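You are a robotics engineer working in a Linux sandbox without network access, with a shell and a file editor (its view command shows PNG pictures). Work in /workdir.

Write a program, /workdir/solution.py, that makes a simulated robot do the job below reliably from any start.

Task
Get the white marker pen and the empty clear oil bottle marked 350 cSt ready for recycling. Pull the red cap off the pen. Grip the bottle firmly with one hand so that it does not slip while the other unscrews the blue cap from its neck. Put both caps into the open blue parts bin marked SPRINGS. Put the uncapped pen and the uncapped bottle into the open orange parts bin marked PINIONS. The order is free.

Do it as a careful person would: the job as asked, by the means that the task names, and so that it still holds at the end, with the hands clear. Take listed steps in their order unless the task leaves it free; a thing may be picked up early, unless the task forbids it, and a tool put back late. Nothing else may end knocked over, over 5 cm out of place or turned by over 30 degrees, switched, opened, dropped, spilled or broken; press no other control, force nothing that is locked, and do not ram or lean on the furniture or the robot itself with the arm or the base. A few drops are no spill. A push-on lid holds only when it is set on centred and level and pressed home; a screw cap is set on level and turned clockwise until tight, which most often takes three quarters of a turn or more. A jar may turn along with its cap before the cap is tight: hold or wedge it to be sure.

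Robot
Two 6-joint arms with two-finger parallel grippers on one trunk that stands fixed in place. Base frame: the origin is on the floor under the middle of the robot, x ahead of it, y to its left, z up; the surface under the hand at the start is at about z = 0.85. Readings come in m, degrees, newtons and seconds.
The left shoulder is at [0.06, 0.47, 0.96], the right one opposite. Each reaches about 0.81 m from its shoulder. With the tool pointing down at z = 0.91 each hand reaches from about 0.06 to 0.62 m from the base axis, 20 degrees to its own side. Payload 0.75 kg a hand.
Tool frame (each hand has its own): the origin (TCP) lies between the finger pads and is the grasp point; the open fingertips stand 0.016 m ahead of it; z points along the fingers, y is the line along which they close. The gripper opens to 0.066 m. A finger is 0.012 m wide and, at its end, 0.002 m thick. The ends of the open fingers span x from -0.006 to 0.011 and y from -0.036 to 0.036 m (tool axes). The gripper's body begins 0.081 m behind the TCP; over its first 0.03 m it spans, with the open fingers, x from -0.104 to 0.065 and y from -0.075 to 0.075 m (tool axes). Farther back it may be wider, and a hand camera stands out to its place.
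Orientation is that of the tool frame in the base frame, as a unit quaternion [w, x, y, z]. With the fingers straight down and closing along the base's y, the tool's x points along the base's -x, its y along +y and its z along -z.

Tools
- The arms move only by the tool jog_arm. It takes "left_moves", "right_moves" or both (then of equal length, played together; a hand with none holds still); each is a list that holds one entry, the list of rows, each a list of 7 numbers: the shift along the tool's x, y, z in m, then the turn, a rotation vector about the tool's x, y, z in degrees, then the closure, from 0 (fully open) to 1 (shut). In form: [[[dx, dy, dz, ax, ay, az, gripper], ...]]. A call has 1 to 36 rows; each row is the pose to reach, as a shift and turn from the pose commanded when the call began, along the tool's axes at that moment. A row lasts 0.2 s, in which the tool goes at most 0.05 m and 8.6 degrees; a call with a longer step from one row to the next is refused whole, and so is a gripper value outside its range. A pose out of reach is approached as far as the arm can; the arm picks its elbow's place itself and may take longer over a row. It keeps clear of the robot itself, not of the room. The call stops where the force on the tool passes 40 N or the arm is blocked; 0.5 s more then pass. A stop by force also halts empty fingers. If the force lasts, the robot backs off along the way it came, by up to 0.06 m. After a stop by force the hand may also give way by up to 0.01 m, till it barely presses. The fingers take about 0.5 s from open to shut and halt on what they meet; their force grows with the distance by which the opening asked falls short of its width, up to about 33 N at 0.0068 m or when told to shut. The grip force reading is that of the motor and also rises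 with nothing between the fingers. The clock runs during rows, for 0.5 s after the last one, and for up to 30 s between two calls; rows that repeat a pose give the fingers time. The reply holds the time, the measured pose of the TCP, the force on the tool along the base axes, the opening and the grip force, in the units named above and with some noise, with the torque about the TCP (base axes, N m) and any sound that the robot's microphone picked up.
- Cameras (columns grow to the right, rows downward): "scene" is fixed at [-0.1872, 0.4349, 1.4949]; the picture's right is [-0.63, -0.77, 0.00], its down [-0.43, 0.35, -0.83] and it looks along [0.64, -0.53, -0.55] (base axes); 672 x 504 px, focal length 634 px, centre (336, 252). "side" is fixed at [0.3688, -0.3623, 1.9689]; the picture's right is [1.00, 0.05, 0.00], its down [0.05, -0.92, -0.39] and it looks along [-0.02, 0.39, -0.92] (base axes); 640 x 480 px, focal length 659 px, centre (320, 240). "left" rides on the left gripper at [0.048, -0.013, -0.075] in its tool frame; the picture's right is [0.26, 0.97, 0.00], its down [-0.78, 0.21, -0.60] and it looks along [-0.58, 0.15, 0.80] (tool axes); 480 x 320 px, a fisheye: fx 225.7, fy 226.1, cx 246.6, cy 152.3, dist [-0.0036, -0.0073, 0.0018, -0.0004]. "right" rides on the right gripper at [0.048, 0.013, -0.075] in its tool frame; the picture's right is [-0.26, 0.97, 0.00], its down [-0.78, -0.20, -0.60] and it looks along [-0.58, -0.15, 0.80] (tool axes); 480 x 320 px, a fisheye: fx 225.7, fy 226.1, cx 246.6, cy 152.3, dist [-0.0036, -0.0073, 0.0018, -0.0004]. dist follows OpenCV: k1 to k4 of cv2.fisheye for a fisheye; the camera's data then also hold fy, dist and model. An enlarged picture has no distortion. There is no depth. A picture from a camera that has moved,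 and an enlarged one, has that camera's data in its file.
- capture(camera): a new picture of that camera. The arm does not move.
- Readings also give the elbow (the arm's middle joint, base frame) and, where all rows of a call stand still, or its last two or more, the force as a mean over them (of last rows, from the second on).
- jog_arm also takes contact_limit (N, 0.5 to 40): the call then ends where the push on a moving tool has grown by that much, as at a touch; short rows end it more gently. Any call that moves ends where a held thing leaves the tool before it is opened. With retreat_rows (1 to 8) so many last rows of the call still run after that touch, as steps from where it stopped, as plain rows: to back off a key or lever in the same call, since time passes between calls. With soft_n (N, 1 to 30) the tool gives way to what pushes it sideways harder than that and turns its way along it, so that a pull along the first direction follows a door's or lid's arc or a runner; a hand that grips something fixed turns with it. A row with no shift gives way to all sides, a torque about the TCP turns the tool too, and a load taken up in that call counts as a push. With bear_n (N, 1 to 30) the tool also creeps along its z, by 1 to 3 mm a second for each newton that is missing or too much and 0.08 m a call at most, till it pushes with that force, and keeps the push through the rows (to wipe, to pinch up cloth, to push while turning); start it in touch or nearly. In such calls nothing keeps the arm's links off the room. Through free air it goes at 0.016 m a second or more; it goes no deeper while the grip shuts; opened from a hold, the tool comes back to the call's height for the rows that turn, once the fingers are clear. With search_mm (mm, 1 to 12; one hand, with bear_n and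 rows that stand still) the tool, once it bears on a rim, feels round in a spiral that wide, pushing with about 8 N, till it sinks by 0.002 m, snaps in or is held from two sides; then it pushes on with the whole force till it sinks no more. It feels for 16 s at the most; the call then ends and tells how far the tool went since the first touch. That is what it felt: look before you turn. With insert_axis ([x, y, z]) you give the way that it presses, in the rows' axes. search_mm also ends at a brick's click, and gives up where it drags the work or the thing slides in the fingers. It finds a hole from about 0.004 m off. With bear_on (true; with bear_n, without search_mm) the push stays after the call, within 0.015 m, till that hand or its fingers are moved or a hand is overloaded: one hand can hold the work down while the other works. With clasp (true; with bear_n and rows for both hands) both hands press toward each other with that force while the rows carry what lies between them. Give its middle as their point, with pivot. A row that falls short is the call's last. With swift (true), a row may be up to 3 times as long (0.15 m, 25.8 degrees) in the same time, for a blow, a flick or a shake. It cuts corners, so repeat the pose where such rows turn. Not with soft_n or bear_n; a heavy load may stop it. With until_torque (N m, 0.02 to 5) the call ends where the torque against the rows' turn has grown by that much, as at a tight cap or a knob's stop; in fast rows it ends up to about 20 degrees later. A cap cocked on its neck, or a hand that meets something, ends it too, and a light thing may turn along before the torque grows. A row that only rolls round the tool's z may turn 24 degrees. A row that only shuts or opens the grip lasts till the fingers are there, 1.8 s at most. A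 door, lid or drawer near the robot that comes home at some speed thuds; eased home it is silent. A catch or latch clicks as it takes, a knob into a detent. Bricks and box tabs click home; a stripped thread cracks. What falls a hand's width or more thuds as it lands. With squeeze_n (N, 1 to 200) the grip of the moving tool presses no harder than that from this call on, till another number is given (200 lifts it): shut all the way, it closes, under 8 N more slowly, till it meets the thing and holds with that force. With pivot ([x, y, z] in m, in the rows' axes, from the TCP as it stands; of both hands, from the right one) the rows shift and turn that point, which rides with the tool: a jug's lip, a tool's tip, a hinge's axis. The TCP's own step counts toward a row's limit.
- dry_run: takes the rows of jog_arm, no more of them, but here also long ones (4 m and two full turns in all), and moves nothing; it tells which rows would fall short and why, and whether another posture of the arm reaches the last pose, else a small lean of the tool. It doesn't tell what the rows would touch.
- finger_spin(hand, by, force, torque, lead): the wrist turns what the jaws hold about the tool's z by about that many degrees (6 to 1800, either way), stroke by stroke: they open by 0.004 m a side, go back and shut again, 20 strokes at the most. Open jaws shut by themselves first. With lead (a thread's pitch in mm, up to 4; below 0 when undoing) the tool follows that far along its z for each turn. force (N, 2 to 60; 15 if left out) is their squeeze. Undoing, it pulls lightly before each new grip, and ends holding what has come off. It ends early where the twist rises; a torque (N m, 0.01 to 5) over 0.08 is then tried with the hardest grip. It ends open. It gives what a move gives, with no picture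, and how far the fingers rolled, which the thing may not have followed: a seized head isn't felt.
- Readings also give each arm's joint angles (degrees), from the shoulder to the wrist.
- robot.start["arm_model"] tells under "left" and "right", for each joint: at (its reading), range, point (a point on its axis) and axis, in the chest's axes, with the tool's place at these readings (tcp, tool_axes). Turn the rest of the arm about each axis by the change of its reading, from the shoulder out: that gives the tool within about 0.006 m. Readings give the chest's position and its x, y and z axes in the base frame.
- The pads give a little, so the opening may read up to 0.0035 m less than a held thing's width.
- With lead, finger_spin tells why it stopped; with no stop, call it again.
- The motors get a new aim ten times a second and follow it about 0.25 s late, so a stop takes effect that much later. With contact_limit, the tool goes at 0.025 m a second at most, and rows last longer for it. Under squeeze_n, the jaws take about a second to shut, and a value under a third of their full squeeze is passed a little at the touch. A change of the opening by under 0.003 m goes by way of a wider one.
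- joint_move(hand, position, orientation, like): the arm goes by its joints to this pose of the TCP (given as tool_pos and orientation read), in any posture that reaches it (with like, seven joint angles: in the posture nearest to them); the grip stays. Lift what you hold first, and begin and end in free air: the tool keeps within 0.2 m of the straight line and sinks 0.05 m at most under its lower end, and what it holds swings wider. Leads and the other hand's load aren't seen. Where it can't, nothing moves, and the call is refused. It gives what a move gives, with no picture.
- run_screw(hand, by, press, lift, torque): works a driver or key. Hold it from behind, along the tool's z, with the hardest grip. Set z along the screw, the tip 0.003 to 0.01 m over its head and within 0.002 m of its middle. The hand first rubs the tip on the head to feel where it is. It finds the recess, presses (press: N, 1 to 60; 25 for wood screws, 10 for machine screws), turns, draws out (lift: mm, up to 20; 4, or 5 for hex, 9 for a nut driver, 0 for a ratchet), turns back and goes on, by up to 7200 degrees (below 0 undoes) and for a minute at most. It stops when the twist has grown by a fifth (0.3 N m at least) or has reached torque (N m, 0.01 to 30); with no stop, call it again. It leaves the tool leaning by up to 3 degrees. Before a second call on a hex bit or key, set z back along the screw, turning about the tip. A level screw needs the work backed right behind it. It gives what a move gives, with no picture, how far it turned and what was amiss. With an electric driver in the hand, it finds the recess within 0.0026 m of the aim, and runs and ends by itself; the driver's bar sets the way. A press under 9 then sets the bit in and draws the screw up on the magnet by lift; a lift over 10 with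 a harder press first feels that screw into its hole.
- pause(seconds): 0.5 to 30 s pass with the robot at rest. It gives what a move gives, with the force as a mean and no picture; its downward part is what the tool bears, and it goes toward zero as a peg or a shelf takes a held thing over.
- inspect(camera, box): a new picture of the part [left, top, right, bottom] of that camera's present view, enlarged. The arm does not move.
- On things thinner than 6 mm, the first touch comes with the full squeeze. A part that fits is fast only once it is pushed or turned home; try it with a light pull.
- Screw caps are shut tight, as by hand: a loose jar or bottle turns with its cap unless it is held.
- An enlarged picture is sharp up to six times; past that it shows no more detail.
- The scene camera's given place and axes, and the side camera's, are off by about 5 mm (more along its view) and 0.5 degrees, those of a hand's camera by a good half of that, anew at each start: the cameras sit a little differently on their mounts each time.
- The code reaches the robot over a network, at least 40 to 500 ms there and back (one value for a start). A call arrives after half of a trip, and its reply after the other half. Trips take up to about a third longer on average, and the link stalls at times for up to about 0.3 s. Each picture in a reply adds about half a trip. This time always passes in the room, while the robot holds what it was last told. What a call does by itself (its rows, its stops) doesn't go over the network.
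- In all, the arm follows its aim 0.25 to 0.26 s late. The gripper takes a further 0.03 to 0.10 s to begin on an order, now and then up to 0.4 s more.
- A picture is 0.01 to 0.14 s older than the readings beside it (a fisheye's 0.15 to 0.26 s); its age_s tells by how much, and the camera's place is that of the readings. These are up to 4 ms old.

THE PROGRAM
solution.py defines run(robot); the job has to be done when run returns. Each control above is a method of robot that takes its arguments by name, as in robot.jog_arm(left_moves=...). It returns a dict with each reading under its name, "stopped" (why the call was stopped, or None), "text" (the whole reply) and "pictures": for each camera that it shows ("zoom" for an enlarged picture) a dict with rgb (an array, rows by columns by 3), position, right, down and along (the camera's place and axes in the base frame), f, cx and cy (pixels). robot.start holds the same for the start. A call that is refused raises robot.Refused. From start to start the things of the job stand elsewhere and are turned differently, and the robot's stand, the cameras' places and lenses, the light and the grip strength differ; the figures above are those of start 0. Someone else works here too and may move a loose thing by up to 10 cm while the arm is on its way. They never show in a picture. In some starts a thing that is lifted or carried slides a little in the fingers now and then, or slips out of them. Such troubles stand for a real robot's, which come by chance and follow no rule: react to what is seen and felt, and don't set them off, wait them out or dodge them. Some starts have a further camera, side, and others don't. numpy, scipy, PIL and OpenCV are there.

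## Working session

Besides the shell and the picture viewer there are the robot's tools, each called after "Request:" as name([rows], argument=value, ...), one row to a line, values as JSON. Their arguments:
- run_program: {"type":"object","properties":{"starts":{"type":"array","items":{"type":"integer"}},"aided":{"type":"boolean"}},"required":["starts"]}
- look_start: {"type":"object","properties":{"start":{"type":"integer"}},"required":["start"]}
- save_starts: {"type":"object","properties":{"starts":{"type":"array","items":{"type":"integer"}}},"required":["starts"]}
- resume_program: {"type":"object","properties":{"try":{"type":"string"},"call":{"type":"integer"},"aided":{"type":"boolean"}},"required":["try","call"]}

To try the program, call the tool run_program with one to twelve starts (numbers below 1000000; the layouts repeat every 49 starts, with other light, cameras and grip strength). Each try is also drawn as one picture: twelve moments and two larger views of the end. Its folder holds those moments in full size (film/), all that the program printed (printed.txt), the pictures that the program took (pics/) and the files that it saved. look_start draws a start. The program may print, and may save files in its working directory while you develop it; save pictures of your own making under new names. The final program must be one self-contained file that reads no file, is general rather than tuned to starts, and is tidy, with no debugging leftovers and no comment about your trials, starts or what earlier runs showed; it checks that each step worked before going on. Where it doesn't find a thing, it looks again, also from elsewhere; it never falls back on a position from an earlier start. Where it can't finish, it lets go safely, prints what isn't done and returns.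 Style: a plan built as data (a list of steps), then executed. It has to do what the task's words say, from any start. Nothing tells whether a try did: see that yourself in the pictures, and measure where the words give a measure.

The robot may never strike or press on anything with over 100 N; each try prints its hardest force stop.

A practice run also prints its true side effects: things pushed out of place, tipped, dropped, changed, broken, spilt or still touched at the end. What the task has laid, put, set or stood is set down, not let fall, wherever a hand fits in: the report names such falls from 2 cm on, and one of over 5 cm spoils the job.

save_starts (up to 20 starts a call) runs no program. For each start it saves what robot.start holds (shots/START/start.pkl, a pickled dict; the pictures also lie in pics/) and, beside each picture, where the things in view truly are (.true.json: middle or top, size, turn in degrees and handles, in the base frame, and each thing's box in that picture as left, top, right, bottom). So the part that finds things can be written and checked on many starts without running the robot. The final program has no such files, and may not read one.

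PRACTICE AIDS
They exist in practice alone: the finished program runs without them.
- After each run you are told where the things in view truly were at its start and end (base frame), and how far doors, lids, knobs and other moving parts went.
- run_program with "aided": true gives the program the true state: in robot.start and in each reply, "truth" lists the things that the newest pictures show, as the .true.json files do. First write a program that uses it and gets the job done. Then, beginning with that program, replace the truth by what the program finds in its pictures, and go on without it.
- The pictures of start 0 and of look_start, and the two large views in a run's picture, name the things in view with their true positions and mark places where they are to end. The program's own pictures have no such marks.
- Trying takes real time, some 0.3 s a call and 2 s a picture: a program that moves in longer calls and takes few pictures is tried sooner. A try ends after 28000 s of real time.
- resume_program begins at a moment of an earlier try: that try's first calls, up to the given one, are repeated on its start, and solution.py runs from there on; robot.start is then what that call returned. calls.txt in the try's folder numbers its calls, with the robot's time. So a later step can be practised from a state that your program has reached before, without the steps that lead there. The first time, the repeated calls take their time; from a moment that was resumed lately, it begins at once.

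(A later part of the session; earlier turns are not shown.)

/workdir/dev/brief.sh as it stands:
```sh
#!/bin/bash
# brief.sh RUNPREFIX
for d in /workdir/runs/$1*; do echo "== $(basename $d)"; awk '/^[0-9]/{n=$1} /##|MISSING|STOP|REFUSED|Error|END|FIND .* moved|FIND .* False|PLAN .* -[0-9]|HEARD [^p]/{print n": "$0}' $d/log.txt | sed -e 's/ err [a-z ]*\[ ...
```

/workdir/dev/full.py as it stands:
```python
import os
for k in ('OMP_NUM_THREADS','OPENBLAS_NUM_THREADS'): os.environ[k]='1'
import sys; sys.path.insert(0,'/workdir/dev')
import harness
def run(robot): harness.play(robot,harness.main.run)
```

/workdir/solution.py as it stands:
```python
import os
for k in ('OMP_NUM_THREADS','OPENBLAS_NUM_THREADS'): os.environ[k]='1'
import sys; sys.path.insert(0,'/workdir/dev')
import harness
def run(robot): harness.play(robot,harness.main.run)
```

Request:
run_program(starts=[22,23,25,26])

```text
start 22: the program ran to its end; ended at 225 s after 131 calls; force stops 0; side effects: none; picture: runs/022_start22/film.png
truly, at the start (base frame, m): marker pen middle [0.46, -0.009, 0.858], turned 0.0 degrees; marker cap middle [0.46, -0.062, 0.859], turned 0.0 degrees; parts bin middle [0.338, -0.026, 0.875], turned -155.0 degrees; parts bin middle [0.277, 0.214, 0.875], turned -16.0 degrees; damper oil bottle middle [0.415, 0.243, 0.905], turned 155.0 degrees; oil bottle cap middle [0.415, 0.243, 0.955], turned 155.0 degrees; rear axle middle [0.599, 0.092, 0.904], turned to 0.0 degrees (shut 0.0, open 360.0); battery pack middle [0.6, 0.52, 0.862], turned -83.0 degrees; cleaning swab middle [0.665, 0.352, 0.855], turned -22.0 degrees; battery pack middle [0.668, 0.475, 0.862], turned -86.0 degrees; wheel hub middle [0.599, 0.054, 0.904], turned to 0.0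 degrees (shut 0.0, open 360.0); pinion gear middle [0.621, 0.067, 0.907], turned to -0.0 degrees (shut 0.0, open 360.0); plus battery lead middle [0.703, 0.128, 0.914]; minus battery lead middle [0.701, 0.119, 0.903]; gear grease lid middle [0.742, 0.206, 0.884], turned -87.0 degrees; model car chassis middle [0.723, 0.1, 0.918], turned -90.0 degrees
truly, at the end (base frame, m): marker pen middle [0.243, 0.218, 0.862], turned -14.0 degrees; marker cap middle [0.35, -0.031, 0.863], turned -66.0 degrees; parts bin middle [0.339, -0.029, 0.875], turned -155.0 degrees; parts bin middle [0.279, 0.213, 0.875], turned -13.0 degrees; damper oil bottle middle [0.283, 0.218, 0.872], turned 167.0 degrees; oil bottle cap middle [0.324, 0.002, 0.862], turned 113.0 degrees; battery pack middle [0.6, 0.52, 0.862], turned -83.0 degrees; pocket lap timer middle [0.62, 0.69, 0.859], turned -90.0 degrees; microfibre cloth middle [0.623, -0.687, 0.853], its own corners [[0.513, -0.594, 0.853], [0.528, -0.79, 0.853], [0.726, -0.776, 0.856], [0.711, -0.58, 0.853]], 100% lying open; dusting brush middle [0.588, -0.394, 0.858], turned -20.0 degrees; battery pack middle [0.668, 0.475, 0.862], turned -86.0 degrees; sponge middle [0.7, -0.5, 0.869]
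truly, parts that move: rear axle turns from 0 (shut) to 360 (open) degrees: 0 at the start, 0 to 0 on the way, 0 at the end; wheel hub turns from 0 (shut) to 360 (open) degrees: 0 at the start, 0 to 0 on the way, 0 at the end; pinion gear turns from 0 (shut) to 360 (open) degrees: -0 at the start, -0 to -0 on the way, -0 at the end; transmitter power switch slides from 0 (shut) to 10 (open) mm: 0 at the start, 0 to 0 on the way, 0 at the end
Done: both caps are in the blue bin, the pen and the bottle in the orange bin.

start 23: the program ran to its end; ended at 259 s after 129 calls; force stops 0; side effects: none; picture: runs/022_start23/film.png
truly, at the start (base frame, m): marker pen middle [0.46, -0.009, 0.858], turned 0.0 degrees; marker cap middle [0.46, -0.062, 0.859], turned 0.0 degrees; parts bin middle [0.311, 0.036, 0.875], turned 169.0 degrees; parts bin middle [0.284, 0.255, 0.875], turned 155.0 degrees; damper oil bottle middle [0.414, 0.18, 0.905], turned -126.0 degrees; oil bottle cap middle [0.414, 0.18, 0.955], turned -126.0 degrees; battery pack middle [0.6, 0.52, 0.862], turned -83.0 degrees; rear axle middle [0.599, 0.092, 0.904], turned to 0.0 degrees (shut 0.0, open 360.0); wheel hub middle [0.599, 0.054, 0.904], turned to 0.0 degrees (shut 0.0, open 360.0); cleaning swab middle [0.665, 0.352, 0.855], turned -22.0 degrees; pinion gear middle [0.621, 0.067, 0.907], turned to -0.0 degrees (shut 0.0, open 360.0); battery pack middle [0.668, 0.475, 0.862], turned -86.0 degrees; plus battery lead middle [0.703, 0.128, 0.914]; minus battery lead middle [0.701, 0.119, 0.903]; gear grease lid middle [0.742, 0.206, 0.884], turned -87.0 degrees; spur gear middle [0.61, -0.204, 0.859], turned -90.0 degrees
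truly, at the end (base frame, m): marker pen middle [0.249, 0.272, 0.863], turned -24.0 degrees; marker cap middle [0.313, 0.069, 0.863], turned 58.0 degrees; parts bin middle [0.311, 0.036, 0.875], turned 169.0 degrees; parts bin middle [0.281, 0.257, 0.875], turned 156.0 degrees; damper oil bottle middle [0.282, 0.253, 0.873], turned -23.0 degrees; oil bottle cap middle [0.324, 0.024, 0.862], turned 4.0 degrees; battery pack middle [0.6, 0.52, 0.862], turned -83.0 degrees; microfibre cloth middle [0.623, -0.687, 0.853], its own corners [[0.513, -0.594, 0.853], [0.528, -0.79, 0.853], [0.726, -0.776, 0.856], [0.711, -0.58, 0.853]], 100% lying open; pocket lap timer middle [0.62, 0.69, 0.859], turned -90.0 degrees; dusting brush middle [0.588, -0.394, 0.858], turned -20.0 degrees; battery pack middle [0.668, 0.475, 0.862], turned -86.0 degrees; sponge middle [0.7, -0.5, 0.869]
truly, parts that move: rear axle turns from 0 (shut) to 360 (open) degrees: 0 at the start, 0 to 0 on the way, 0 at the end; wheel hub turns from 0 (shut) to 360 (open) degrees: 0 at the start, 0 to 0 on the way, 0 at the end; pinion gear turns from 0 (shut) to 360 (open) degrees: -0 at the start, -0 to -0 on the way, -0 at the end; lap timer reset key slides from 0 (shut) to 1 (open) mm: -0 at the start, -0 to -0 on the way, -0 at the end; transmitter steering wheel turns from 0 (shut) to 35 (open) degrees: 0 at the start, 0 to 0 on the way, 0 at the end
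Done: both caps are in the blue bin, the pen and the bottle in the orange bin.

start 25: the program ran to its end; ended at 218 s after 130 calls; force stops 0; side effects: none; picture: runs/022_start25/film.png
truly, at the start (base frame, m): marker pen middle [0.51, -0.059, 0.858], turned 0.0 degrees; marker cap middle [0.51, -0.112, 0.859], turned 0.0 degrees; parts bin middle [0.359, -0.113, 0.875], turned -142.0 degrees; parts bin middle [0.326, 0.133, 0.875], turned 167.0 degrees; damper oil bottle middle [0.454, 0.107, 0.905], turned 143.0 degrees; oil bottle cap middle [0.454, 0.107, 0.955], turned 143.0 degrees; wheel hub middle [0.649, 0.004, 0.904], turned to 0.0 degrees (shut 0.0, open 360.0); rear axle middle [0.649, 0.042, 0.904], turned to 0.0 degrees (shut 0.0, open 360.0)
truly, at the end (base frame, m): marker pen middle [0.357, 0.121, 0.862], turned 162.0 degrees; marker cap middle [0.391, -0.215, 0.863], turned 150.0 degrees; parts bin middle [0.378, -0.184, 0.875], turned -141.0 degrees; parts bin middle [0.325, 0.132, 0.875], turned 167.0 degrees; damper oil bottle middle [0.324, 0.129, 0.873], turned 162.0 degrees; oil bottle cap middle [0.358, -0.177, 0.862], turned 57.0 degrees; battery pack middle [0.65, 0.47, 0.862], turned -83.0 degrees; pocket lap timer middle [0.67, 0.64, 0.859], turned -90.0 degrees; dusting brush middle [0.638, -0.444, 0.858], turned -20.0 degrees; microfibre cloth middle [0.673, -0.737, 0.853], its own corners [[0.563, -0.644, 0.853], [0.578, -0.841, 0.853], [0.776, -0.827, 0.856], [0.761, -0.63, 0.853]], 100% lying open
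truly, parts that move: wheel hub turns from 0 (shut) to 360 (open) degrees: 0 at the start, 0 to 0 on the way, 0 at the end; rear axle turns from 0 (shut) to 360 (open) degrees: 0 at the start, 0 to 0 on the way, 0 at the end; pinion gear turns from 0 (shut) to 360 (open) degrees: -0 at the start, -0 to -0 on the way, -0 at the end
Done: both caps are in the blue bin, the pen and the bottle in the orange bin.

start 26: the program ran to its end; ended at 215 s after 127 calls; force stops 0; side effects: none; picture: runs/022_start26/film.png
truly, at the start (base frame, m): marker pen middle [0.46, -0.059, 0.858], turned 0.0 degrees; marker cap middle [0.46, -0.112, 0.859], turned 0.0 degrees; parts bin middle [0.292, -0.179, 0.875], turned -19.0 degrees; parts bin middle [0.33, 0.187, 0.875], turned 161.0 degrees; damper oil bottle middle [0.444, 0.256, 0.905], turned -56.0 degrees; oil bottle cap middle [0.444, 0.256, 0.955], turned -56.0 degrees; wheel hub middle [0.599, 0.004, 0.904], turned to 0.0 degrees (shut 0.0, open 360.0); rear axle middle [0.599, 0.042, 0.904], turned to 0.0 degrees (shut 0.0, open 360.0); pinion gear middle [0.621, 0.017, 0.907], turned to -0.0 degrees (shut 0.0, open 360.0); battery pack middle [0.6, 0.47, 0.862], turned -83.0 degrees; cleaning swab middle [0.665, 0.302, 0.855], turned -22.0 degrees; plus battery plug middle [0.672, 0.085, 0.913], turned -69.0 degrees; battery pack middle [0.668, 0.425, 0.862], turned -86.0 degrees; plus battery lead middle [0.703, 0.078, 0.914]; spur gear middle [0.61, -0.254, 0.859], turned -90.0 degrees; minus battery lead middle [0.701, 0.069, 0.903]
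truly, at the end (base frame, m): marker pen middle [0.351, 0.185, 0.862], turned 153.0 degrees; marker cap middle [0.28, -0.193, 0.863], turned 90.0 degrees; parts bin middle [0.29, -0.183, 0.875], turned -19.0 degrees; parts bin middle [0.328, 0.19, 0.875], turned 161.0 degrees; damper oil bottle middle [0.322, 0.188, 0.873], turned -19.0 degrees; oil bottle cap middle [0.288, -0.15, 0.862], turned 176.0 degrees; lap timer reset key middle [0.608, 0.627, 0.866], slid to -0.0 (shut 0.0, open 0.001); lap timer start key middle [0.608, 0.653, 0.866], slid to -0.0 (shut 0.0, open 0.001); battery pack middle [0.6, 0.47, 0.862], turned -83.0 degrees; pocket lap timer middle [0.62, 0.64, 0.859], turned -90.0 degrees; dusting brush middle [0.588, -0.444, 0.858], turned -20.0 degrees; microfibre cloth middle [0.623, -0.737, 0.853], its own corners [[0.513, -0.644, 0.853], [0.528, -0.841, 0.853], [0.726, -0.826, 0.856], [0.711, -0.63, 0.853]], 100% lying open; battery pack middle [0.668, 0.425, 0.862], turned -86.0 degrees; spur gear middle [0.61, -0.304, 0.859], turned -90.0 degrees
truly, parts that move: wheel hub turns from 0 (shut) to 360 (open) degrees: 0 at the start, 0 to 0 on the way, 0 at the end; rear axle turns from 0 (shut) to 360 (open) degrees: 0 at the start, 0 to 0 on the way, 0 at the end; pinion gear turns from 0 (shut) to 360 (open) degrees: -0 at the start, -0 to -0 on the way, -0 at the end; lap timer reset key slides from 0 (shut) to 1 (open) mm: -0 at the start, -0 to -0 on the way, -0 at the end; lap timer start key slides from 0 (shut) to 1 (open) mm: -0 at the start, -0 to -0 on the way, -0 at the end; transmitter steering wheel turns from 0 (shut) to 35 (open) degrees: 0 at the start, 0 to 0 on the way, 0 at the end; tie rod turns from -15 (shut) to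 15 (open) degrees: 0 at the start, 0 to 0 on the way, 0 at the end
Done: both caps are in the blue bin, the pen and the bottle in the orange bin.
```

View /workdir/runs/022_start25/film.png

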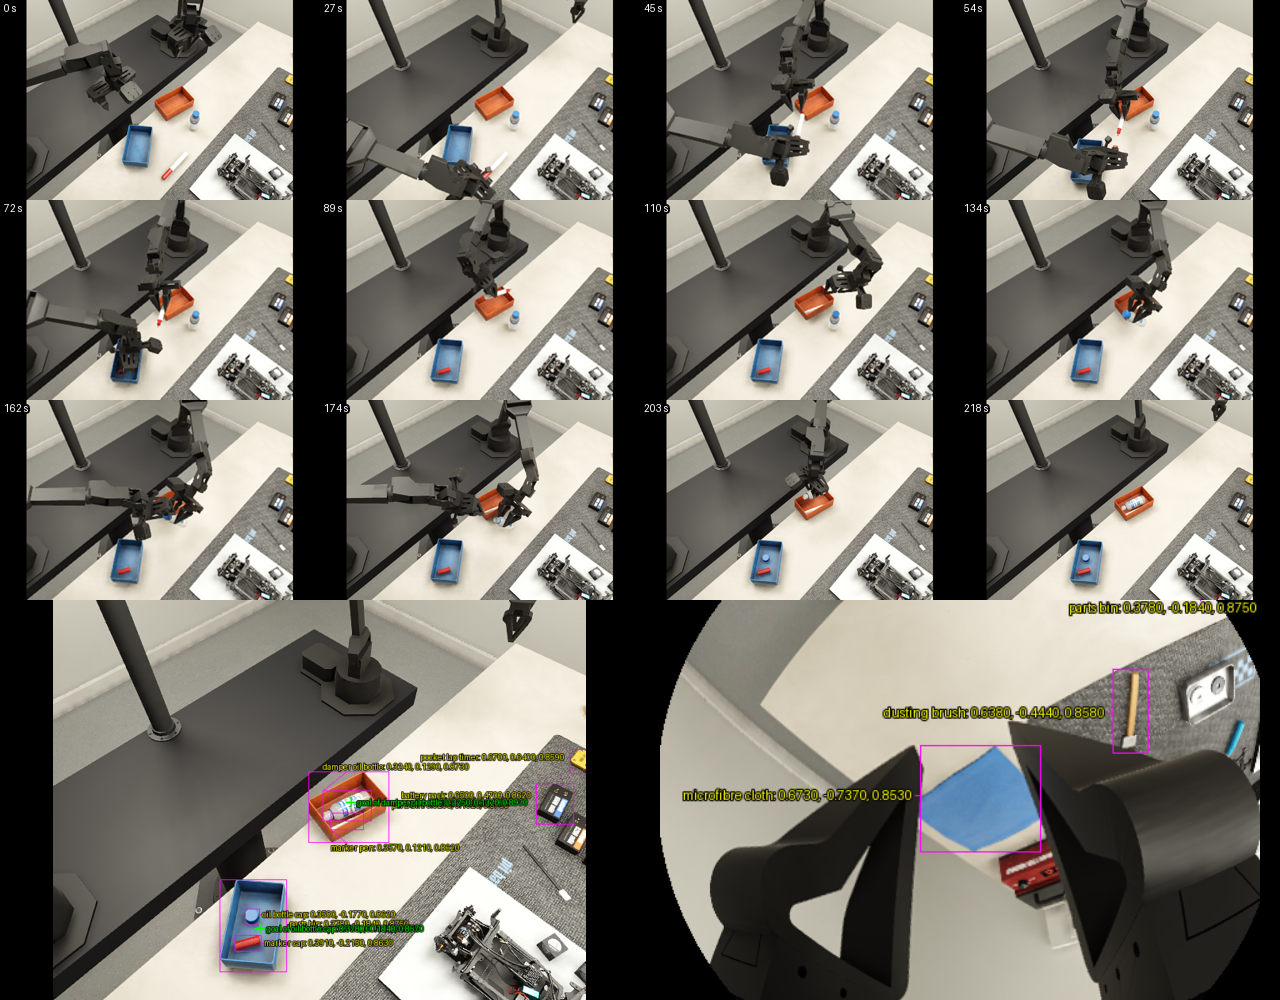

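```bash
cd /workdir && cp solution.py /tmp/fallback_022.py && cp -r src /tmp/src_022 && cp dev/full.py solution.py && ls runs/022_start25 && head -5 runs/022_start25/calls.txt | cut -c1-200
```

```text
calls.txt
film
film.png
pics
printed.txt
solution.py
1 14.8 s capture
2 15.2 s capture
3 20.8 s jog_arm
4 25.4 s jog_arm
5 25.6 s capture
```

Request:
run_program(starts=[14,20,24,36,27,28,29,30,43,48], aided=true)

```text
start 14: the program ran to its end; ended at 241 s after 129 calls; force stops 0; side effects: none; picture: runs/023_start14/film.png
truly, at the start (base frame, m): marker pen middle [0.51, -0.109, 0.858], turned 0.0 degrees; marker cap middle [0.51, -0.162, 0.859], turned 0.0 degrees; parts bin middle [0.406, -0.143, 0.875], turned -161.0 degrees; parts bin middle [0.386, 0.093, 0.875], turned -157.0 degrees; damper oil bottle middle [0.512, 0.121, 0.905], turned -162.0 degrees; oil bottle cap middle [0.512, 0.121, 0.955], turned -162.0 degrees; wheel hub middle [0.649, -0.046, 0.904], turned to 0.0 degrees (shut 0.0, open 360.0); rear axle middle [0.649, -0.008, 0.904], turned to 0.0 degrees (shut 0.0, open 360.0)
truly, at the end (base frame, m): marker pen middle [0.366, 0.082, 0.862], turned 14.0 degrees; marker cap middle [0.337, -0.121, 0.863], turned 113.0 degrees; parts bin middle [0.348, -0.137, 0.875], turned -161.0 degrees; parts bin middle [0.384, 0.093, 0.875], turned -157.0 degrees; damper oil bottle middle [0.387, 0.103, 0.872], turned -165.0 degrees; oil bottle cap middle [0.356, -0.155, 0.862], turned 99.0 degrees; dusting brush middle [0.638, -0.494, 0.858], turned -20.0 degrees; pocket lap timer middle [0.67, 0.59, 0.859], turned -90.0 degrees; battery pack middle [0.65, 0.42, 0.862], turned -83.0 degrees; microfibre cloth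 middle [0.673, -0.787, 0.853], its own corners [[0.563, -0.694, 0.853], [0.578, -0.89, 0.853], [0.776, -0.876, 0.856], [0.761, -0.68, 0.853]], 100% lying open; sponge middle [0.75, -0.6, 0.869]; spur gear middle [0.66, -0.354, 0.859], turned -90.0 degrees
truly, parts that move: wheel hub turns from 0 (shut) to 360 (open) degrees: 0 at the start, 0 to 0 on the way, 0 at the end; rear axle turns from 0 (shut) to 360 (open) degrees: 0 at the start, 0 to 0 on the way, 0 at the end; transmitter steering wheel turns from 0 (shut) to 35 (open) degrees: 0 at the start, 0 to 0 on the way, 0 at the end; pinion gear turns from 0 (shut) to 360 (open) degrees: -0 at the start, -0 to -0 on the way, -0 at the end
Done: both caps are in the blue bin, the pen and the bottle in the orange bin.

start 20: the program ran to its end; ended at 202 s after 127 calls; force stops 0; side effects: none; picture: runs/023_start20/film.png
truly, at the start (base frame, m): marker pen middle [0.51, -0.059, 0.858], turned 0.0 degrees; marker cap middle [0.51, -0.112, 0.859], turned 0.0 degrees; parts bin middle [0.417, -0.093, 0.875], turned 10.0 degrees; parts bin middle [0.446, 0.102, 0.875], turned -115.0 degrees; damper oil bottle middle [0.506, 0.286, 0.905], turned -162.0 degrees; oil bottle cap middle [0.506, 0.286, 0.955], turned -162.0 degrees; microfibre cloth middle [0.673, -0.737, 0.853], its own corners [[0.563, -0.644, 0.853], [0.578, -0.84, 0.853], [0.776, -0.826, 0.856], [0.761, -0.63, 0.853]], 100% lying open; dusting brush middle [0.638, -0.444, 0.858], turned -20.0 degrees; rear axle middle [0.649, 0.042, 0.904], turned to 0.0 degrees (shut 0.0, open 360.0); wheel hub middle [0.649, 0.004, 0.904], turned to 0.0 degrees (shut 0.0, open 360.0); pinion gear middle [0.671, 0.017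, 0.907], turned to -0.0 degrees (shut 0.0, open 360.0); sponge middle [0.75, -0.55, 0.869]; battery pack middle [0.65, 0.47, 0.862], turned -83.0 degrees; tools drawer middle [0.481, -0.55, 0.652], slid to 0.0 (shut 0.0, open 0.38)
truly, at the end (base frame, m): marker pen middle [0.454, 0.135, 0.863], turned 70.0 degrees; marker cap middle [0.407, -0.078, 0.863], turned 98.0 degrees; parts bin middle [0.416, -0.088, 0.875], turned 8.0 degrees; parts bin middle [0.447, 0.105, 0.875], turned -115.0 degrees; damper oil bottle middle [0.45, 0.1, 0.873], turned -117.0 degrees; oil bottle cap middle [0.438, -0.119, 0.862], turned 53.0 degrees; lap timer reset key middle [0.658, 0.627, 0.866], slid to -0.0 (shut 0.0, open 0.001); battery pack middle [0.65, 0.47, 0.862], turned -83.0 degrees; pocket lap timer middle [0.67, 0.64, 0.859], turned -90.0 degrees; dusting brush middle [0.638, -0.444, 0.858], turned -20.0 degrees; microfibre cloth middle [0.673, -0.737, 0.853], its own corners [[0.563, -0.644, 0.853], [0.578, -0.84, 0.853], [0.776, -0.826, 0.856], [0.761, -0.63, 0.853]], 100% lying open
truly, parts that move: rear axle turns from 0 (shut) to 360 (open) degrees: 0 at the start, 0 to 0 on the way, 0 at the end; wheel hub turns from 0 (shut) to 360 (open) degrees: 0 at the start, 0 to 0 on the way, 0 at the end; pinion gear turns from 0 (shut) to 360 (open) degrees: -0 at the start, -0 to -0 on the way, -0 at the end; tools drawer slides from 0 (shut) to 380 (open) mm: 0 at the start, 0 to 0 on the way, 0 at the end; lap timer reset key slides from 0 (shut) to 1 (open) mm: -0 at the start, -0 to -0 on the way, -0 at the end; transmitter steering wheel turns from 0 (shut) to 35 (open) degrees: 0 at the start, 0 to 0 on the way, 0 at the end; lap timer start key slides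 from 0 (shut) to 1 (open) mm: -0 at the start, -0 to -0 on the way, -0 at the end
Done: both caps are in the blue bin, the pen and the bottle in the orange bin.

start 24: the program ran to its end; ended at 227 s after 123 calls; force stops 0; side effects: none; picture: runs/023_start24/film.png
truly, at the start (base frame, m): marker pen middle [0.46, -0.109, 0.858], turned 0.0 degrees; marker cap middle [0.46, -0.162, 0.859], turned 0.0 degrees; parts bin middle [0.348, -0.192, 0.875], turned -119.0 degrees; parts bin middle [0.298, 0.116, 0.875], turned 135.0 degrees; damper oil bottle middle [0.431, 0.272, 0.905], turned -50.0 degrees; oil bottle cap middle [0.431, 0.272, 0.955], turned -50.0 degrees; wheel hub middle [0.599, -0.046, 0.904], turned to 0.0 degrees (shut 0.0, open 360.0); rear axle middle [0.599, -0.008, 0.904], turned to 0.0 degrees (shut 0.0, open 360.0); pinion gear middle [0.621, -0.033, 0.907], turned to -0.0 degrees (shut 0.0, open 360.0); battery pack middle [0.6, 0.42, 0.862], turned -83.0 degrees; cleaning swab middle [0.665, 0.252, 0.855], turned -22.0 degrees
truly, at the end (base frame, m): marker pen middle [0.275, 0.138, 0.862], turned -45.0 degrees; marker cap middle [0.334, -0.19, 0.863], turned -13.0 degrees; parts bin middle [0.344, -0.193, 0.875], turned -120.0 degrees; parts bin middle [0.3, 0.114, 0.875], turned 136.0 degrees; damper oil bottle middle [0.303, 0.116, 0.873], turned 136.0 degrees; oil bottle cap middle [0.382, -0.191, 0.862], turned 144.0 degrees; lap timer start key middle [0.608, 0.603, 0.866], slid to -0.0 (shut 0.0, open 0.001); lap timer reset key middle [0.608, 0.577, 0.866], slid to -0.0 (shut 0.0, open 0.001); dusting brush middle [0.588, -0.494, 0.858], turned -20.0 degrees; pocket lap timer middle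 [0.62, 0.59, 0.859], turned -90.0 degrees; battery pack middle [0.6, 0.42, 0.862], turned -83.0 degrees; kitchen scale tare button middle [0.654, 0.735, 0.869], slid to -0.0 (shut 0.0, open 0.002); transmitter steering wheel middle [0.767, 0.53, 1.005], turned to 0.0 degrees (shut 0.0, open 35.0); microfibre cloth middle [0.623, -0.787, 0.853], its own corners [[0.513, -0.694, 0.853], [0.528, -0.89, 0.853], [0.726, -0.876, 0.856], [0.711, -0.68, 0.853]], 100% lying open; spur gear middle [0.61, -0.354, 0.859], turned -90.0 degrees; parts tray middle [0.61, -0.33, 0.863], turned -90.0 degrees
truly, parts that move: wheel hub turns from 0 (shut) to 360 (open) degrees: 0 at the start, 0 to 0 on the way, 0 at the end; rear axle turns from 0 (shut) to 360 (open) degrees: 0 at the start, 0 to 0 on the way, 0 at the end; pinion gear turns from 0 (shut) to 360 (open) degrees: -0 at the start, -0 to -0 on the way, -0 at the end; lap timer reset key slides from 0 (shut) to 1 (open) mm: -0 at the start, -0 to -0 on the way, -0 at the end; lap timer start key slides from 0 (shut) to 1 (open) mm: -0 at the start, -0 to -0 on the way, -0 at the end; kitchen scale tare button slides from 0 (shut) to 2 (open) mm: -0 at the start, -0 to -0 on the way, -0 at the end; transmitter steering wheel turns from 0 (shut) to 35 (open) degrees: 0 at the start, 0 to 0 on the way, 0 at the end; tie rod turns from -15 (shut) to 15 (open) degrees: 0 at the start, 0 to 0 on the way, 0 at the end
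Done: both caps are in the blue bin, the pen and the bottle in the orange bin.

start 36: the program ran to its end; ended at 234 s after 131 calls; force stops 0; side effects: none; picture: runs/023_start36/film.png
truly, at the start (base frame, m): marker pen middle [0.51, -0.059, 0.858], turned 0.0 degrees; marker cap middle [0.51, -0.112, 0.859], turned 0.0 degrees; parts bin middle [0.403, -0.162, 0.875], turned -19.0 degrees; parts bin middle [0.378, 0.093, 0.875], turned 87.0 degrees; damper oil bottle middle [0.517, 0.098, 0.905], turned 168.0 degrees; oil bottle cap middle [0.517, 0.098, 0.955], turned 168.0 degrees; rear axle middle [0.649, 0.042, 0.904], turned to 0.0 degrees (shut 0.0, open 360.0); wheel hub middle [0.649, 0.004, 0.904], turned to 0.0 degrees (shut 0.0, open 360.0); pinion gear middle [0.671, 0.017, 0.907], turned to -0.0 degrees (shut 0.0, open 360.0); plus battery plug middle [0.722, 0.085, 0.913], turned -69.0 degrees
truly, at the end (base frame, m): marker pen middle [0.377, 0.067, 0.862], turned -100.0 degrees; marker cap middle [0.419, -0.133, 0.863], turned -87.0 degrees; parts bin middle [0.404, -0.16, 0.875], turned -19.0 degrees; parts bin middle [0.377, 0.092, 0.875], turned 87.0 degrees; damper oil bottle middle [0.374, 0.095, 0.872], turned 86.0 degrees; oil bottle cap middle [0.411, -0.173, 0.862], turned -138.0 degrees; battery pack middle [0.65, 0.47, 0.862], turned -83.0 degrees; dusting brush middle [0.638, -0.444, 0.858], turned -20.0 degrees; microfibre cloth middle [0.673, -0.737, 0.853], its own corners [[0.563, -0.644, 0.853], [0.578, -0.84, 0.853], [0.776, -0.826, 0.856], [0.761, -0.63, 0.853]], 100% lying open
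truly, parts that move: rear axle turns from 0 (shut) to 360 (open) degrees: 0 at the start, 0 to 0 on the way, 0 at the end; wheel hub turns from 0 (shut) to 360 (open) degrees: 0 at the start, 0 to 0 on the way, 0 at the end; pinion gear turns from 0 (shut) to 360 (open) degrees: -0 at the start, -0 to -0 on the way, -0 at the end; car power switch slides from 0 (shut) to 4 (open) mm: 0 at the start, 0 to 0 on the way, 0 at the end
Done: both caps are in the blue bin, the pen and the bottle in the orange bin.

start 27: the program ran to its end; ended at 199 s after 124 calls; force stops 0; side effects: none; picture: runs/023_start27/film.png
truly, at the start (base frame, m): marker pen middle [0.46, -0.109, 0.858], turned 0.0 degrees; marker cap middle [0.46, -0.162, 0.859], turned 0.0 degrees; parts bin middle [0.287, -0.2, 0.875], turned -170.0 degrees; parts bin middle [0.335, 0.085, 0.875], turned -23.0 degrees; damper oil bottle middle [0.37, 0.22, 0.905], turned 130.0 degrees; oil bottle cap middle [0.37, 0.22, 0.955], turned 130.0 degrees; wheel hub middle [0.599, -0.046, 0.904], turned to 0.0 degrees (shut 0.0, open 360.0); rear axle middle [0.599, -0.008, 0.904], turned to 0.0 degrees (shut 0.0, open 360.0); pinion gear middle [0.621, -0.033, 0.907], turned to -0.0 degrees (shut 0.0, open 360.0)
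truly, at the end (base frame, m): marker pen middle [0.361, 0.081, 0.862], turned 159.0 degrees; marker cap middle [0.282, -0.218, 0.863], turned 100.0 degrees; parts bin middle [0.287, -0.2, 0.875], turned -170.0 degrees; parts bin middle [0.334, 0.085, 0.875], turned -23.0 degrees; damper oil bottle middle [0.323, 0.085, 0.873], turned -24.0 degrees; oil bottle cap middle [0.277, -0.176, 0.862], turned 43.0 degrees; dusting brush middle [0.588, -0.494, 0.858], turned -20.0 degrees; pocket lap timer middle [0.62, 0.59, 0.859], turned -90.0 degrees; battery pack middle [0.6, 0.42, 0.862], turned -83.0 degrees; microfibre cloth middle [0.623, -0.787, 0.853], its own corners [[0.513, -0.694, 0.853], [0.528, -0.891, 0.853], [0.725, -0.876, 0.856], [0.711, -0.68, 0.853]], 100% lying open; spur gear middle [0.61, -0.354, 0.859], turned -90.0 degrees; parts tray middle [0.61, -0.33, 0.863], turned -90.0 degrees; battery pack middle [0.668, 0.375, 0.862], turned -86.0 degrees; spur gear middle [0.61, -0.304, 0.859], turned -90.0 degrees
truly, parts that move: wheel hub turns from 0 (shut) to 360 (open) degrees: 0 at the start, 0 to 0 on the way, 0 at the end; rear axle turns from 0 (shut) to 360 (open) degrees: 0 at the start, 0 to 0 on the way, 0 at the end; pinion gear turns from 0 (shut) to 360 (open) degrees: -0 at the start, -0 to -0 on the way, -0 at the end; transmitter steering wheel turns from 0 (shut) to 35 (open) degrees: 0 at the start, 0 to 0 on the way, 0 at the end; lap timer reset key slides from 0 (shut) to 1 (open) mm: -0 at the start, -0 to -0 on the way, -0 at the end
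Done: both caps are in the blue bin, the pen and the bottle in the orange bin.

start 28: the program ran to its end; ended at 236 s after 127 calls; force stops 0; side effects: none; picture: runs/023_start28/film.png
truly, at the start (base frame, m): marker pen middle [0.51, -0.009, 0.858], turned 0.0 degrees; marker cap middle [0.51, -0.062, 0.859], turned 0.0 degrees; parts bin middle [0.361, -0.041, 0.875], turned -171.0 degrees; parts bin middle [0.373, 0.25, 0.875], turned 56.0 degrees; damper oil bottle middle [0.518, 0.214, 0.905], turned -148.0 degrees; oil bottle cap middle [0.518, 0.214, 0.955], turned -148.0 degrees; rear axle middle [0.649, 0.092, 0.904], turned to 0.0 degrees (shut 0.0, open 360.0); wheel hub middle [0.649, 0.054, 0.904], turned to 0.0 degrees (shut 0.0, open 360.0); pinion gear middle [0.671, 0.067, 0.907], turned to -0.0 degrees (shut 0.0, open 360.0)
truly, at the end (base frame, m): marker pen middle [0.354, 0.228, 0.863], turned -126.0 degrees; marker cap middle [0.366, -0.008, 0.863], turned -72.0 degrees; parts bin middle [0.361, -0.042, 0.875], turned -171.0 degrees; parts bin middle [0.375, 0.253, 0.875], turned 55.0 degrees; damper oil bottle middle [0.367, 0.252, 0.873], turned -128.0 degrees; oil bottle cap middle [0.369, -0.062, 0.862], turned 63.0 degrees; battery pack middle [0.65, 0.52, 0.862], turned -83.0 degrees; lap timer reset key middle [0.658, 0.677, 0.866], slid to -0.0 (shut 0.0, open 0.001); lap timer start key middle [0.658, 0.703, 0.866], slid to -0.0 (shut 0.0, open 0.001); pocket lap timer middle [0.67, 0.69, 0.859], turned -90.0 degrees; microfibre cloth middle [0.673, -0.687, 0.853], its own corners [[0.563, -0.594, 0.853], [0.578, -0.791, 0.853], [0.776, -0.777, 0.856], [0.761, -0.58, 0.853]], 100% lying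 open; dusting brush middle [0.638, -0.394, 0.858], turned -20.0 degrees; battery pack middle [0.718, 0.475, 0.862], turned -86.0 degrees
truly, parts that move: rear axle turns from 0 (shut) to 360 (open) degrees: 0 at the start, 0 to 0 on the way, 0 at the end; wheel hub turns from 0 (shut) to 360 (open) degrees: 0 at the start, 0 to 0 on the way, 0 at the end; pinion gear turns from 0 (shut) to 360 (open) degrees: -0 at the start, -0 to -0 on the way, -0 at the end; lap timer reset key slides from 0 (shut) to 1 (open) mm: -0 at the start, -0 to -0 on the way, -0 at the end; lap timer start key slides from 0 (shut) to 1 (open) mm: -0 at the start, -0 to -0 on the way, -0 at the end
Done: both caps are in the blue bin, the pen and the bottle in the orange bin.

start 29: the program ran to its end; ended at 207 s after 126 calls; force stops 0; side effects: none; picture: runs/023_start29/film.png
truly, at the start (base frame, m): marker pen middle [0.46, -0.059, 0.858], turned 0.0 degrees; marker cap middle [0.46, -0.112, 0.859], turned 0.0 degrees; parts bin middle [0.359, -0.13, 0.875], turned -3.0 degrees; parts bin middle [0.291, 0.051, 0.875], turned 163.0 degrees; damper oil bottle middle [0.353, 0.266, 0.905], turned -143.0 degrees; oil bottle cap middle [0.353, 0.266, 0.955], turned -143.0 degrees; wheel hub middle [0.599, 0.004, 0.904], turned to 0.0 degrees (shut 0.0, open 360.0); rear axle middle [0.599, 0.042, 0.904], turned to 0.0 degrees (shut 0.0, open 360.0); pinion gear middle [0.621, 0.017, 0.907], turned to -0.0 degrees (shut 0.0, open 360.0); spur gear middle [0.61, -0.254, 0.859], turned -90.0 degrees
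truly, at the end (base frame, m): marker pen middle [0.313, 0.041, 0.863], turned -6.0 degrees; marker cap middle [0.35, -0.157, 0.863], turned 113.0 degrees; parts bin middle [0.358, -0.134, 0.875], turned -3.0 degrees; parts bin middle [0.291, 0.051, 0.875], turned 163.0 degrees; damper oil bottle middle [0.288, 0.056, 0.873], turned -7.0 degrees; oil bottle cap middle [0.347, -0.106, 0.862], turned 63.0 degrees; lap timer reset key middle [0.608, 0.627, 0.866], slid to -0.0 (shut 0.0, open 0.001); lap timer start key middle [0.608, 0.653, 0.866], slid to -0.0 (shut 0.0, open 0.001); battery pack middle [0.6, 0.47, 0.862], turned -83.0 degrees; pocket lap timer middle [0.62, 0.64, 0.859], turned -90.0 degrees; dusting brush middle [0.588, -0.444, 0.858], turned -20.0 degrees; microfibre cloth middle [0.623, -0.737, 0.853], its own corners [[0.513, -0.644, 0.853], [0.528, -0.841, 0.853], [0.726, -0.826, 0.856], [0.711, -0.63, 0.853]], 100% lying open; transmitter steering wheel middle [0.767, 0.58, 1.005], turned to 0.0 degrees (shut 0.0, open 35.0); battery pack middle [0.668, 0.425, 0.862], turned -86.0 degrees; spur gear middle [0.61, -0.304, 0.859], turned -90.0 degrees
truly, parts that move: wheel hub turns from 0 (shut) to 360 (open) degrees: 0 at the start, 0 to 0 on the way, 0 at the end; rear axle turns from 0 (shut) to 360 (open) degrees: 0 at the start, 0 to 0 on the way, 0 at the end; pinion gear turns from 0 (shut) to 360 (open) degrees: -0 at the start, -0 to -0 on the way, -0 at the end; lap timer reset key slides from 0 (shut) to 1 (open) mm: -0 at the start, -0 to -0 on the way, -0 at the end; lap timer start key slides from 0 (shut) to 1 (open) mm: -0 at the start, -0 to -0 on the way, -0 at the end; transmitter steering wheel turns from 0 (shut) to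 35 (open) degrees: 0 at the start, 0 to 0 on the way, 0 at the end
Done: both caps are in the blue bin, the pen and the bottle in the orange bin.

start 30: the program ran to its end; ended at 210 s after 126 calls; force stops 0; side effects: none; picture: runs/023_start30/film.png
truly, at the start (base frame, m): marker pen middle [0.46, -0.059, 0.858], turned 0.0 degrees; marker cap middle [0.46, -0.112, 0.859], turned 0.0 degrees; parts bin middle [0.339, -0.183, 0.875], turned 94.0 degrees; parts bin middle [0.356, 0.163, 0.875], turned 15.0 degrees; damper oil bottle middle [0.474, 0.102, 0.905], turned -135.0 degrees; oil bottle cap middle [0.474, 0.102, 0.955], turned -135.0 degrees; wheel hub middle [0.599, 0.004, 0.904], turned to 0.0 degrees (shut 0.0, open 360.0); rear axle middle [0.599, 0.042, 0.904], turned to 0.0 degrees (shut 0.0, open 360.0); pinion gear middle [0.621, 0.017, 0.907], turned to -0.0 degrees (shut 0.0, open 360.0); spur gear middle [0.61, -0.254, 0.859], turned -90.0 degrees; plus battery plug middle [0.672, 0.085, 0.913], turned -69.0 degrees; parts tray middle [0.61, -0.28, 0.863], turned -90.0 degrees
truly, at the end (base frame, m): marker pen middle [0.33, 0.157, 0.862], turned 13.0 degrees; marker cap middle [0.344, -0.185, 0.863], turned -177.0 degrees; parts bin middle [0.343, -0.183, 0.875], turned 94.0 degrees; parts bin middle [0.357, 0.162, 0.875], turned 16.0 degrees; damper oil bottle middle [0.354, 0.166, 0.872], turned -167.0 degrees; oil bottle cap middle [0.303, -0.202, 0.862], turned 176.0 degrees; lap timer reset key middle [0.608, 0.627, 0.866], slid to -0.0 (shut 0.0, open 0.001); lap timer start key middle [0.608, 0.653, 0.866], slid to -0.0 (shut 0.0, open 0.001); battery pack middle [0.6, 0.47, 0.862], turned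 -83.0 degrees; pocket lap timer middle [0.62, 0.64, 0.859], turned -90.0 degrees; dusting brush middle [0.588, -0.444, 0.858], turned -20.0 degrees; microfibre cloth middle [0.623, -0.737, 0.853], its own corners [[0.513, -0.644, 0.853], [0.528, -0.841, 0.853], [0.726, -0.826, 0.856], [0.711, -0.63, 0.853]], 100% lying open; sponge middle [0.7, -0.55, 0.869]; battery pack middle [0.668, 0.425, 0.862], turned -86.0 degrees; kitchen scale tare button middle [0.654, 0.785, 0.869], slid to -0.0 (shut 0.0, open 0.002); spur gear middle [0.61, -0.304, 0.859], turned -90.0 degrees
truly, parts that move: wheel hub turns from 0 (shut) to 360 (open) degrees: 0 at the start, 0 to 0 on the way, 0 at the end; rear axle turns from 0 (shut) to 360 (open) degrees: 0 at the start, 0 to 0 on the way, 0 at the end; pinion gear turns from 0 (shut) to 360 (open) degrees: -0 at the start, -0 to -0 on the way, -0 at the end; lap timer reset key slides from 0 (shut) to 1 (open) mm: -0 at the start, -0 to -0 on the way, -0 at the end; lap timer start key slides from 0 (shut) to 1 (open) mm: -0 at the start, -0 to -0 on the way, -0 at the end; kitchen scale tare button slides from 0 (shut) to 2 (open) mm: -0 at the start, -0 to -0 on the way, -0 at the end; car power switch slides from 0 (shut) to 4 (open) mm: 0 at the start, 0 to 0 on the way, 0 at the end
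Done: both caps are in the blue bin, the pen and the bottle in the orange bin.

start 43: the program ran to its end; ended at 268 s after 132 calls; force stops 0; side effects: none; picture: runs/023_start43/film.png
truly, at the start (base frame, m): marker pen middle [0.51, -0.059, 0.858], turned 0.0 degrees; marker cap middle [0.51, -0.112, 0.859], turned 0.0 degrees; parts bin middle [0.375, -0.077, 0.875], turned 70.0 degrees; parts bin middle [0.425, 0.123, 0.875], turned -103.0 degrees; damper oil bottle middle [0.429, 0.299, 0.905], turned -19.0 degrees; oil bottle cap middle [0.429, 0.299, 0.955], turned -19.0 degrees; microfibre cloth middle [0.673, -0.737, 0.853], its own corners [[0.563, -0.644, 0.853], [0.578, -0.841, 0.853], [0.776, -0.827, 0.856], [0.761, -0.63, 0.853]], 100% lying open; dusting brush middle [0.638, -0.444, 0.858], turned -20.0 degrees; sponge middle [0.75, -0.55, 0.869]; tools drawer middle [0.481, -0.55, 0.652], slid to 0.0 (shut 0.0, open 0.38)
truly, at the end (base frame, m): marker pen middle [0.436, 0.161, 0.862], turned -101.0 degrees; marker cap middle [0.363, -0.075, 0.863], turned 131.0 degrees; parts bin middle [0.377, -0.077, 0.875], turned 70.0 degrees; parts bin middle [0.426, 0.127, 0.875], turned -103.0 degrees; damper oil bottle middle [0.422, 0.121, 0.873], turned 75.0 degrees; oil bottle cap middle [0.397, -0.089, 0.862], turned 41.0 degrees; lap timer reset key middle [0.658, 0.627, 0.866], slid to -0.0 (shut 0.0, open 0.001); lap timer start key middle [0.658, 0.653, 0.866], slid to -0.0 (shut 0.0, open 0.001); dusting brush middle [0.638, -0.444, 0.858], turned -20.0 degrees; battery pack middle [0.65, 0.47, 0.862], turned -83.0 degrees; pocket lap timer middle [0.67, 0.64, 0.859], turned -90.0 degrees; microfibre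 cloth middle [0.673, -0.737, 0.853], its own corners [[0.563, -0.644, 0.853], [0.578, -0.841, 0.853], [0.776, -0.827, 0.856], [0.761, -0.63, 0.853]], 100% lying open
truly, parts that move: tools drawer slides from 0 (shut) to 380 (open) mm: 0 at the start, 0 to 0 on the way, 0 at the end; lap timer reset key slides from 0 (shut) to 1 (open) mm: -0 at the start, -0 to -0 on the way, -0 at the end; lap timer start key slides from 0 (shut) to 1 (open) mm: -0 at the start, -0 to -0 on the way, -0 at the end; wheel hub turns from 0 (shut) to 360 (open) degrees: 0 at the start, 0 to 0 on the way, 0 at the end; pinion gear turns from 0 (shut) to 360 (open) degrees: -0 at the start, -0 to -0 on the way, -0 at the end; rear axle turns from 0 (shut) to 360 (open) degrees: 0 at the start, 0 to 0 on the way, 0 at the end; tie rod turns from -15 (shut) to 15 (open) degrees: 0 at the start, 0 to 0 on the way, 0 at the end
Done: both caps are in the blue bin, the pen and the bottle in the orange bin.

start 48: the program ran to its end; ended at 210 s after 127 calls; force stops 0; side effects: none; picture: runs/023_start48/film.png
truly, at the start (base frame, m): marker pen middle [0.46, -0.109, 0.858], turned 0.0 degrees; marker cap middle [0.46, -0.162, 0.859], turned 0.0 degrees; parts bin middle [0.326, -0.178, 0.875], turned 80.0 degrees; parts bin middle [0.35, 0.048, 0.875], turned 94.0 degrees; damper oil bottle middle [0.418, 0.206, 0.905], turned 0.0 degrees; oil bottle cap middle [0.418, 0.206, 0.955], turned 0.0 degrees; wheel hub middle [0.599, -0.046, 0.904], turned to 0.0 degrees (shut 0.0, open 360.0); rear axle middle [0.599, -0.008, 0.904], turned to 0.0 degrees (shut 0.0, open 360.0); pinion gear middle [0.621, -0.033, 0.907], turned to -0.0 degrees (shut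 0.0, open 360.0)
truly, at the end (base frame, m): marker pen middle [0.359, 0.012, 0.862], turned -89.0 degrees; marker cap middle [0.355, -0.182, 0.863], turned -169.0 degrees; parts bin middle [0.332, -0.179, 0.875], turned 80.0 degrees; parts bin middle [0.353, 0.048, 0.875], turned 91.0 degrees; damper oil bottle middle [0.346, 0.048, 0.873], turned -87.0 degrees; oil bottle cap middle [0.312, -0.183, 0.862], turned 170.0 degrees; pocket lap timer middle [0.62, 0.59, 0.859], turned -90.0 degrees; dusting brush middle [0.588, -0.494, 0.858], turned -20.0 degrees; battery pack middle [0.6, 0.42, 0.862], turned -83.0 degrees; transmitter steering wheel middle [0.767, 0.53, 1.005], turned to 0.0 degrees (shut 0.0, open 35.0); microfibre cloth middle [0.623, -0.787, 0.853], its own corners [[0.513, -0.694, 0.853], [0.528, -0.89, 0.853], [0.726, -0.876, 0.856], [0.711, -0.68, 0.853]], 100% lying open; spur gear middle [0.61, -0.354, 0.859], turned -90.0 degrees; parts tray middle [0.61, -0.33, 0.863], turned -90.0 degrees; battery pack middle [0.668, 0.375, 0.862], turned -86.0 degrees; transmitter power switch middle [0.805, 0.488, 1.043], slid to 0.0 (shut 0.0, open 0.01); spur gear middle [0.61, -0.304, 0.859], turned -90.0 degrees
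truly, parts that move: wheel hub turns from 0 (shut) to 360 (open) degrees: 0 at the start, 0 to 0 on the way, 0 at the end; rear axle turns from 0 (shut) to 360 (open) degrees: 0 at the start, 0 to 0 on the way, 0 at the end; pinion gear turns from 0 (shut) to 360 (open) degrees: -0 at the start, -0 to -0 on the way, -0 at the end; transmitter steering wheel turns from 0 (shut) to 35 (open) degrees: 0 at the start, 0 to 0 on the way, 0 at the end; transmitter power switch slides from 0 (shut) to 10 (open) mm: 0 at the start, 0 to 0 on the way, 0 at the end
Done: both caps are in the blue bin, the pen and the bottle in the orange bin.
```

```bash
cd /workdir && dev/brief.sh 023 150 | grep -v END; cat dev/slides.py
```

```text
== 023_start14
2:    PLAN pick left pen -3.38 0s
2:    PLAN pick left pen -3.38 0s
30:    seen orange bin,bottle,pen MISSING blue bin
33:    FIND blue bin True 1s at [ 341 -135  875] z[-0.  0.  1.] ev 0.34 moved [-62   7   0] 
129: ## Done: both caps are in the blue bin, the pen and the bottle in the orange bin.
== 023_start20
2:    PLAN pick left pen -3.38 1s
2:    PLAN pick left pen -3.38 1s
2:    PLAN pick right pen -3.01 1s
127: ## Done: both caps are in the blue bin, the pen and the bottle in the orange bin.
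== 023_start24
2:    PLAN pick left pen -3.38 0s
2:    PLAN pick left pen -3.38 0s
123: ## Done: both caps are in the blue bin, the pen and the bottle in the orange bin.
== 023_start27
124: ## Done: both caps are in the blue bin, the pen and the bottle in the orange bin.
== 023_start28
127: ## Done: both caps are in the blue bin, the pen and the bottle in the orange bin.
== 023_start29
126: ## Done: both caps are in the blue bin, the pen and the bottle in the orange bin.
== 023_start30
126: ## Done: both caps are in the blue bin, the pen and the bottle in the orange bin.
== 023_start36
131: ## Done: both caps are in the blue bin, the pen and the bottle in the orange bin.
== 023_start43
132: ## Done: both caps are in the blue bin, the pen and the bottle in the orange bin.
== 023_start48
127: ## Done: both caps are in the blue bin, the pen and the bottle in the orange bin.
from harness import *
import glob
for f in sorted(glob.glob(f'/workdir/runs/{sys.argv[1]}*/events.pkl')):
    start,ev=pickle.load(open(f,'rb')); w=World(start); held={}; last={}; o=''; n=0
    for e in ev:
        if e[0]=='see': held={k:v[1] for k,v in e[4]['things'].items() if v[1]}; continue
        n+=1; r=e[1]; w.read(r)
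        for t in r.get('truth') or []:
            k=NAMES.get(t['name'])
            if k in held and 'clock' in r and w.opening[held[k]]<{'bottle':.037,'blue cap':.027}.get(k,.018):
                p=w.arms[held[k]].pose(w.q[held[k]]).local(t['centre']); key=(k,held[k])
                if key in last and norm(p-last[key])>.004: o+=f' {n}:{k}{mm(p-last[key])}'
                last[key]=p
    print(f.split('/')[3],o)
```

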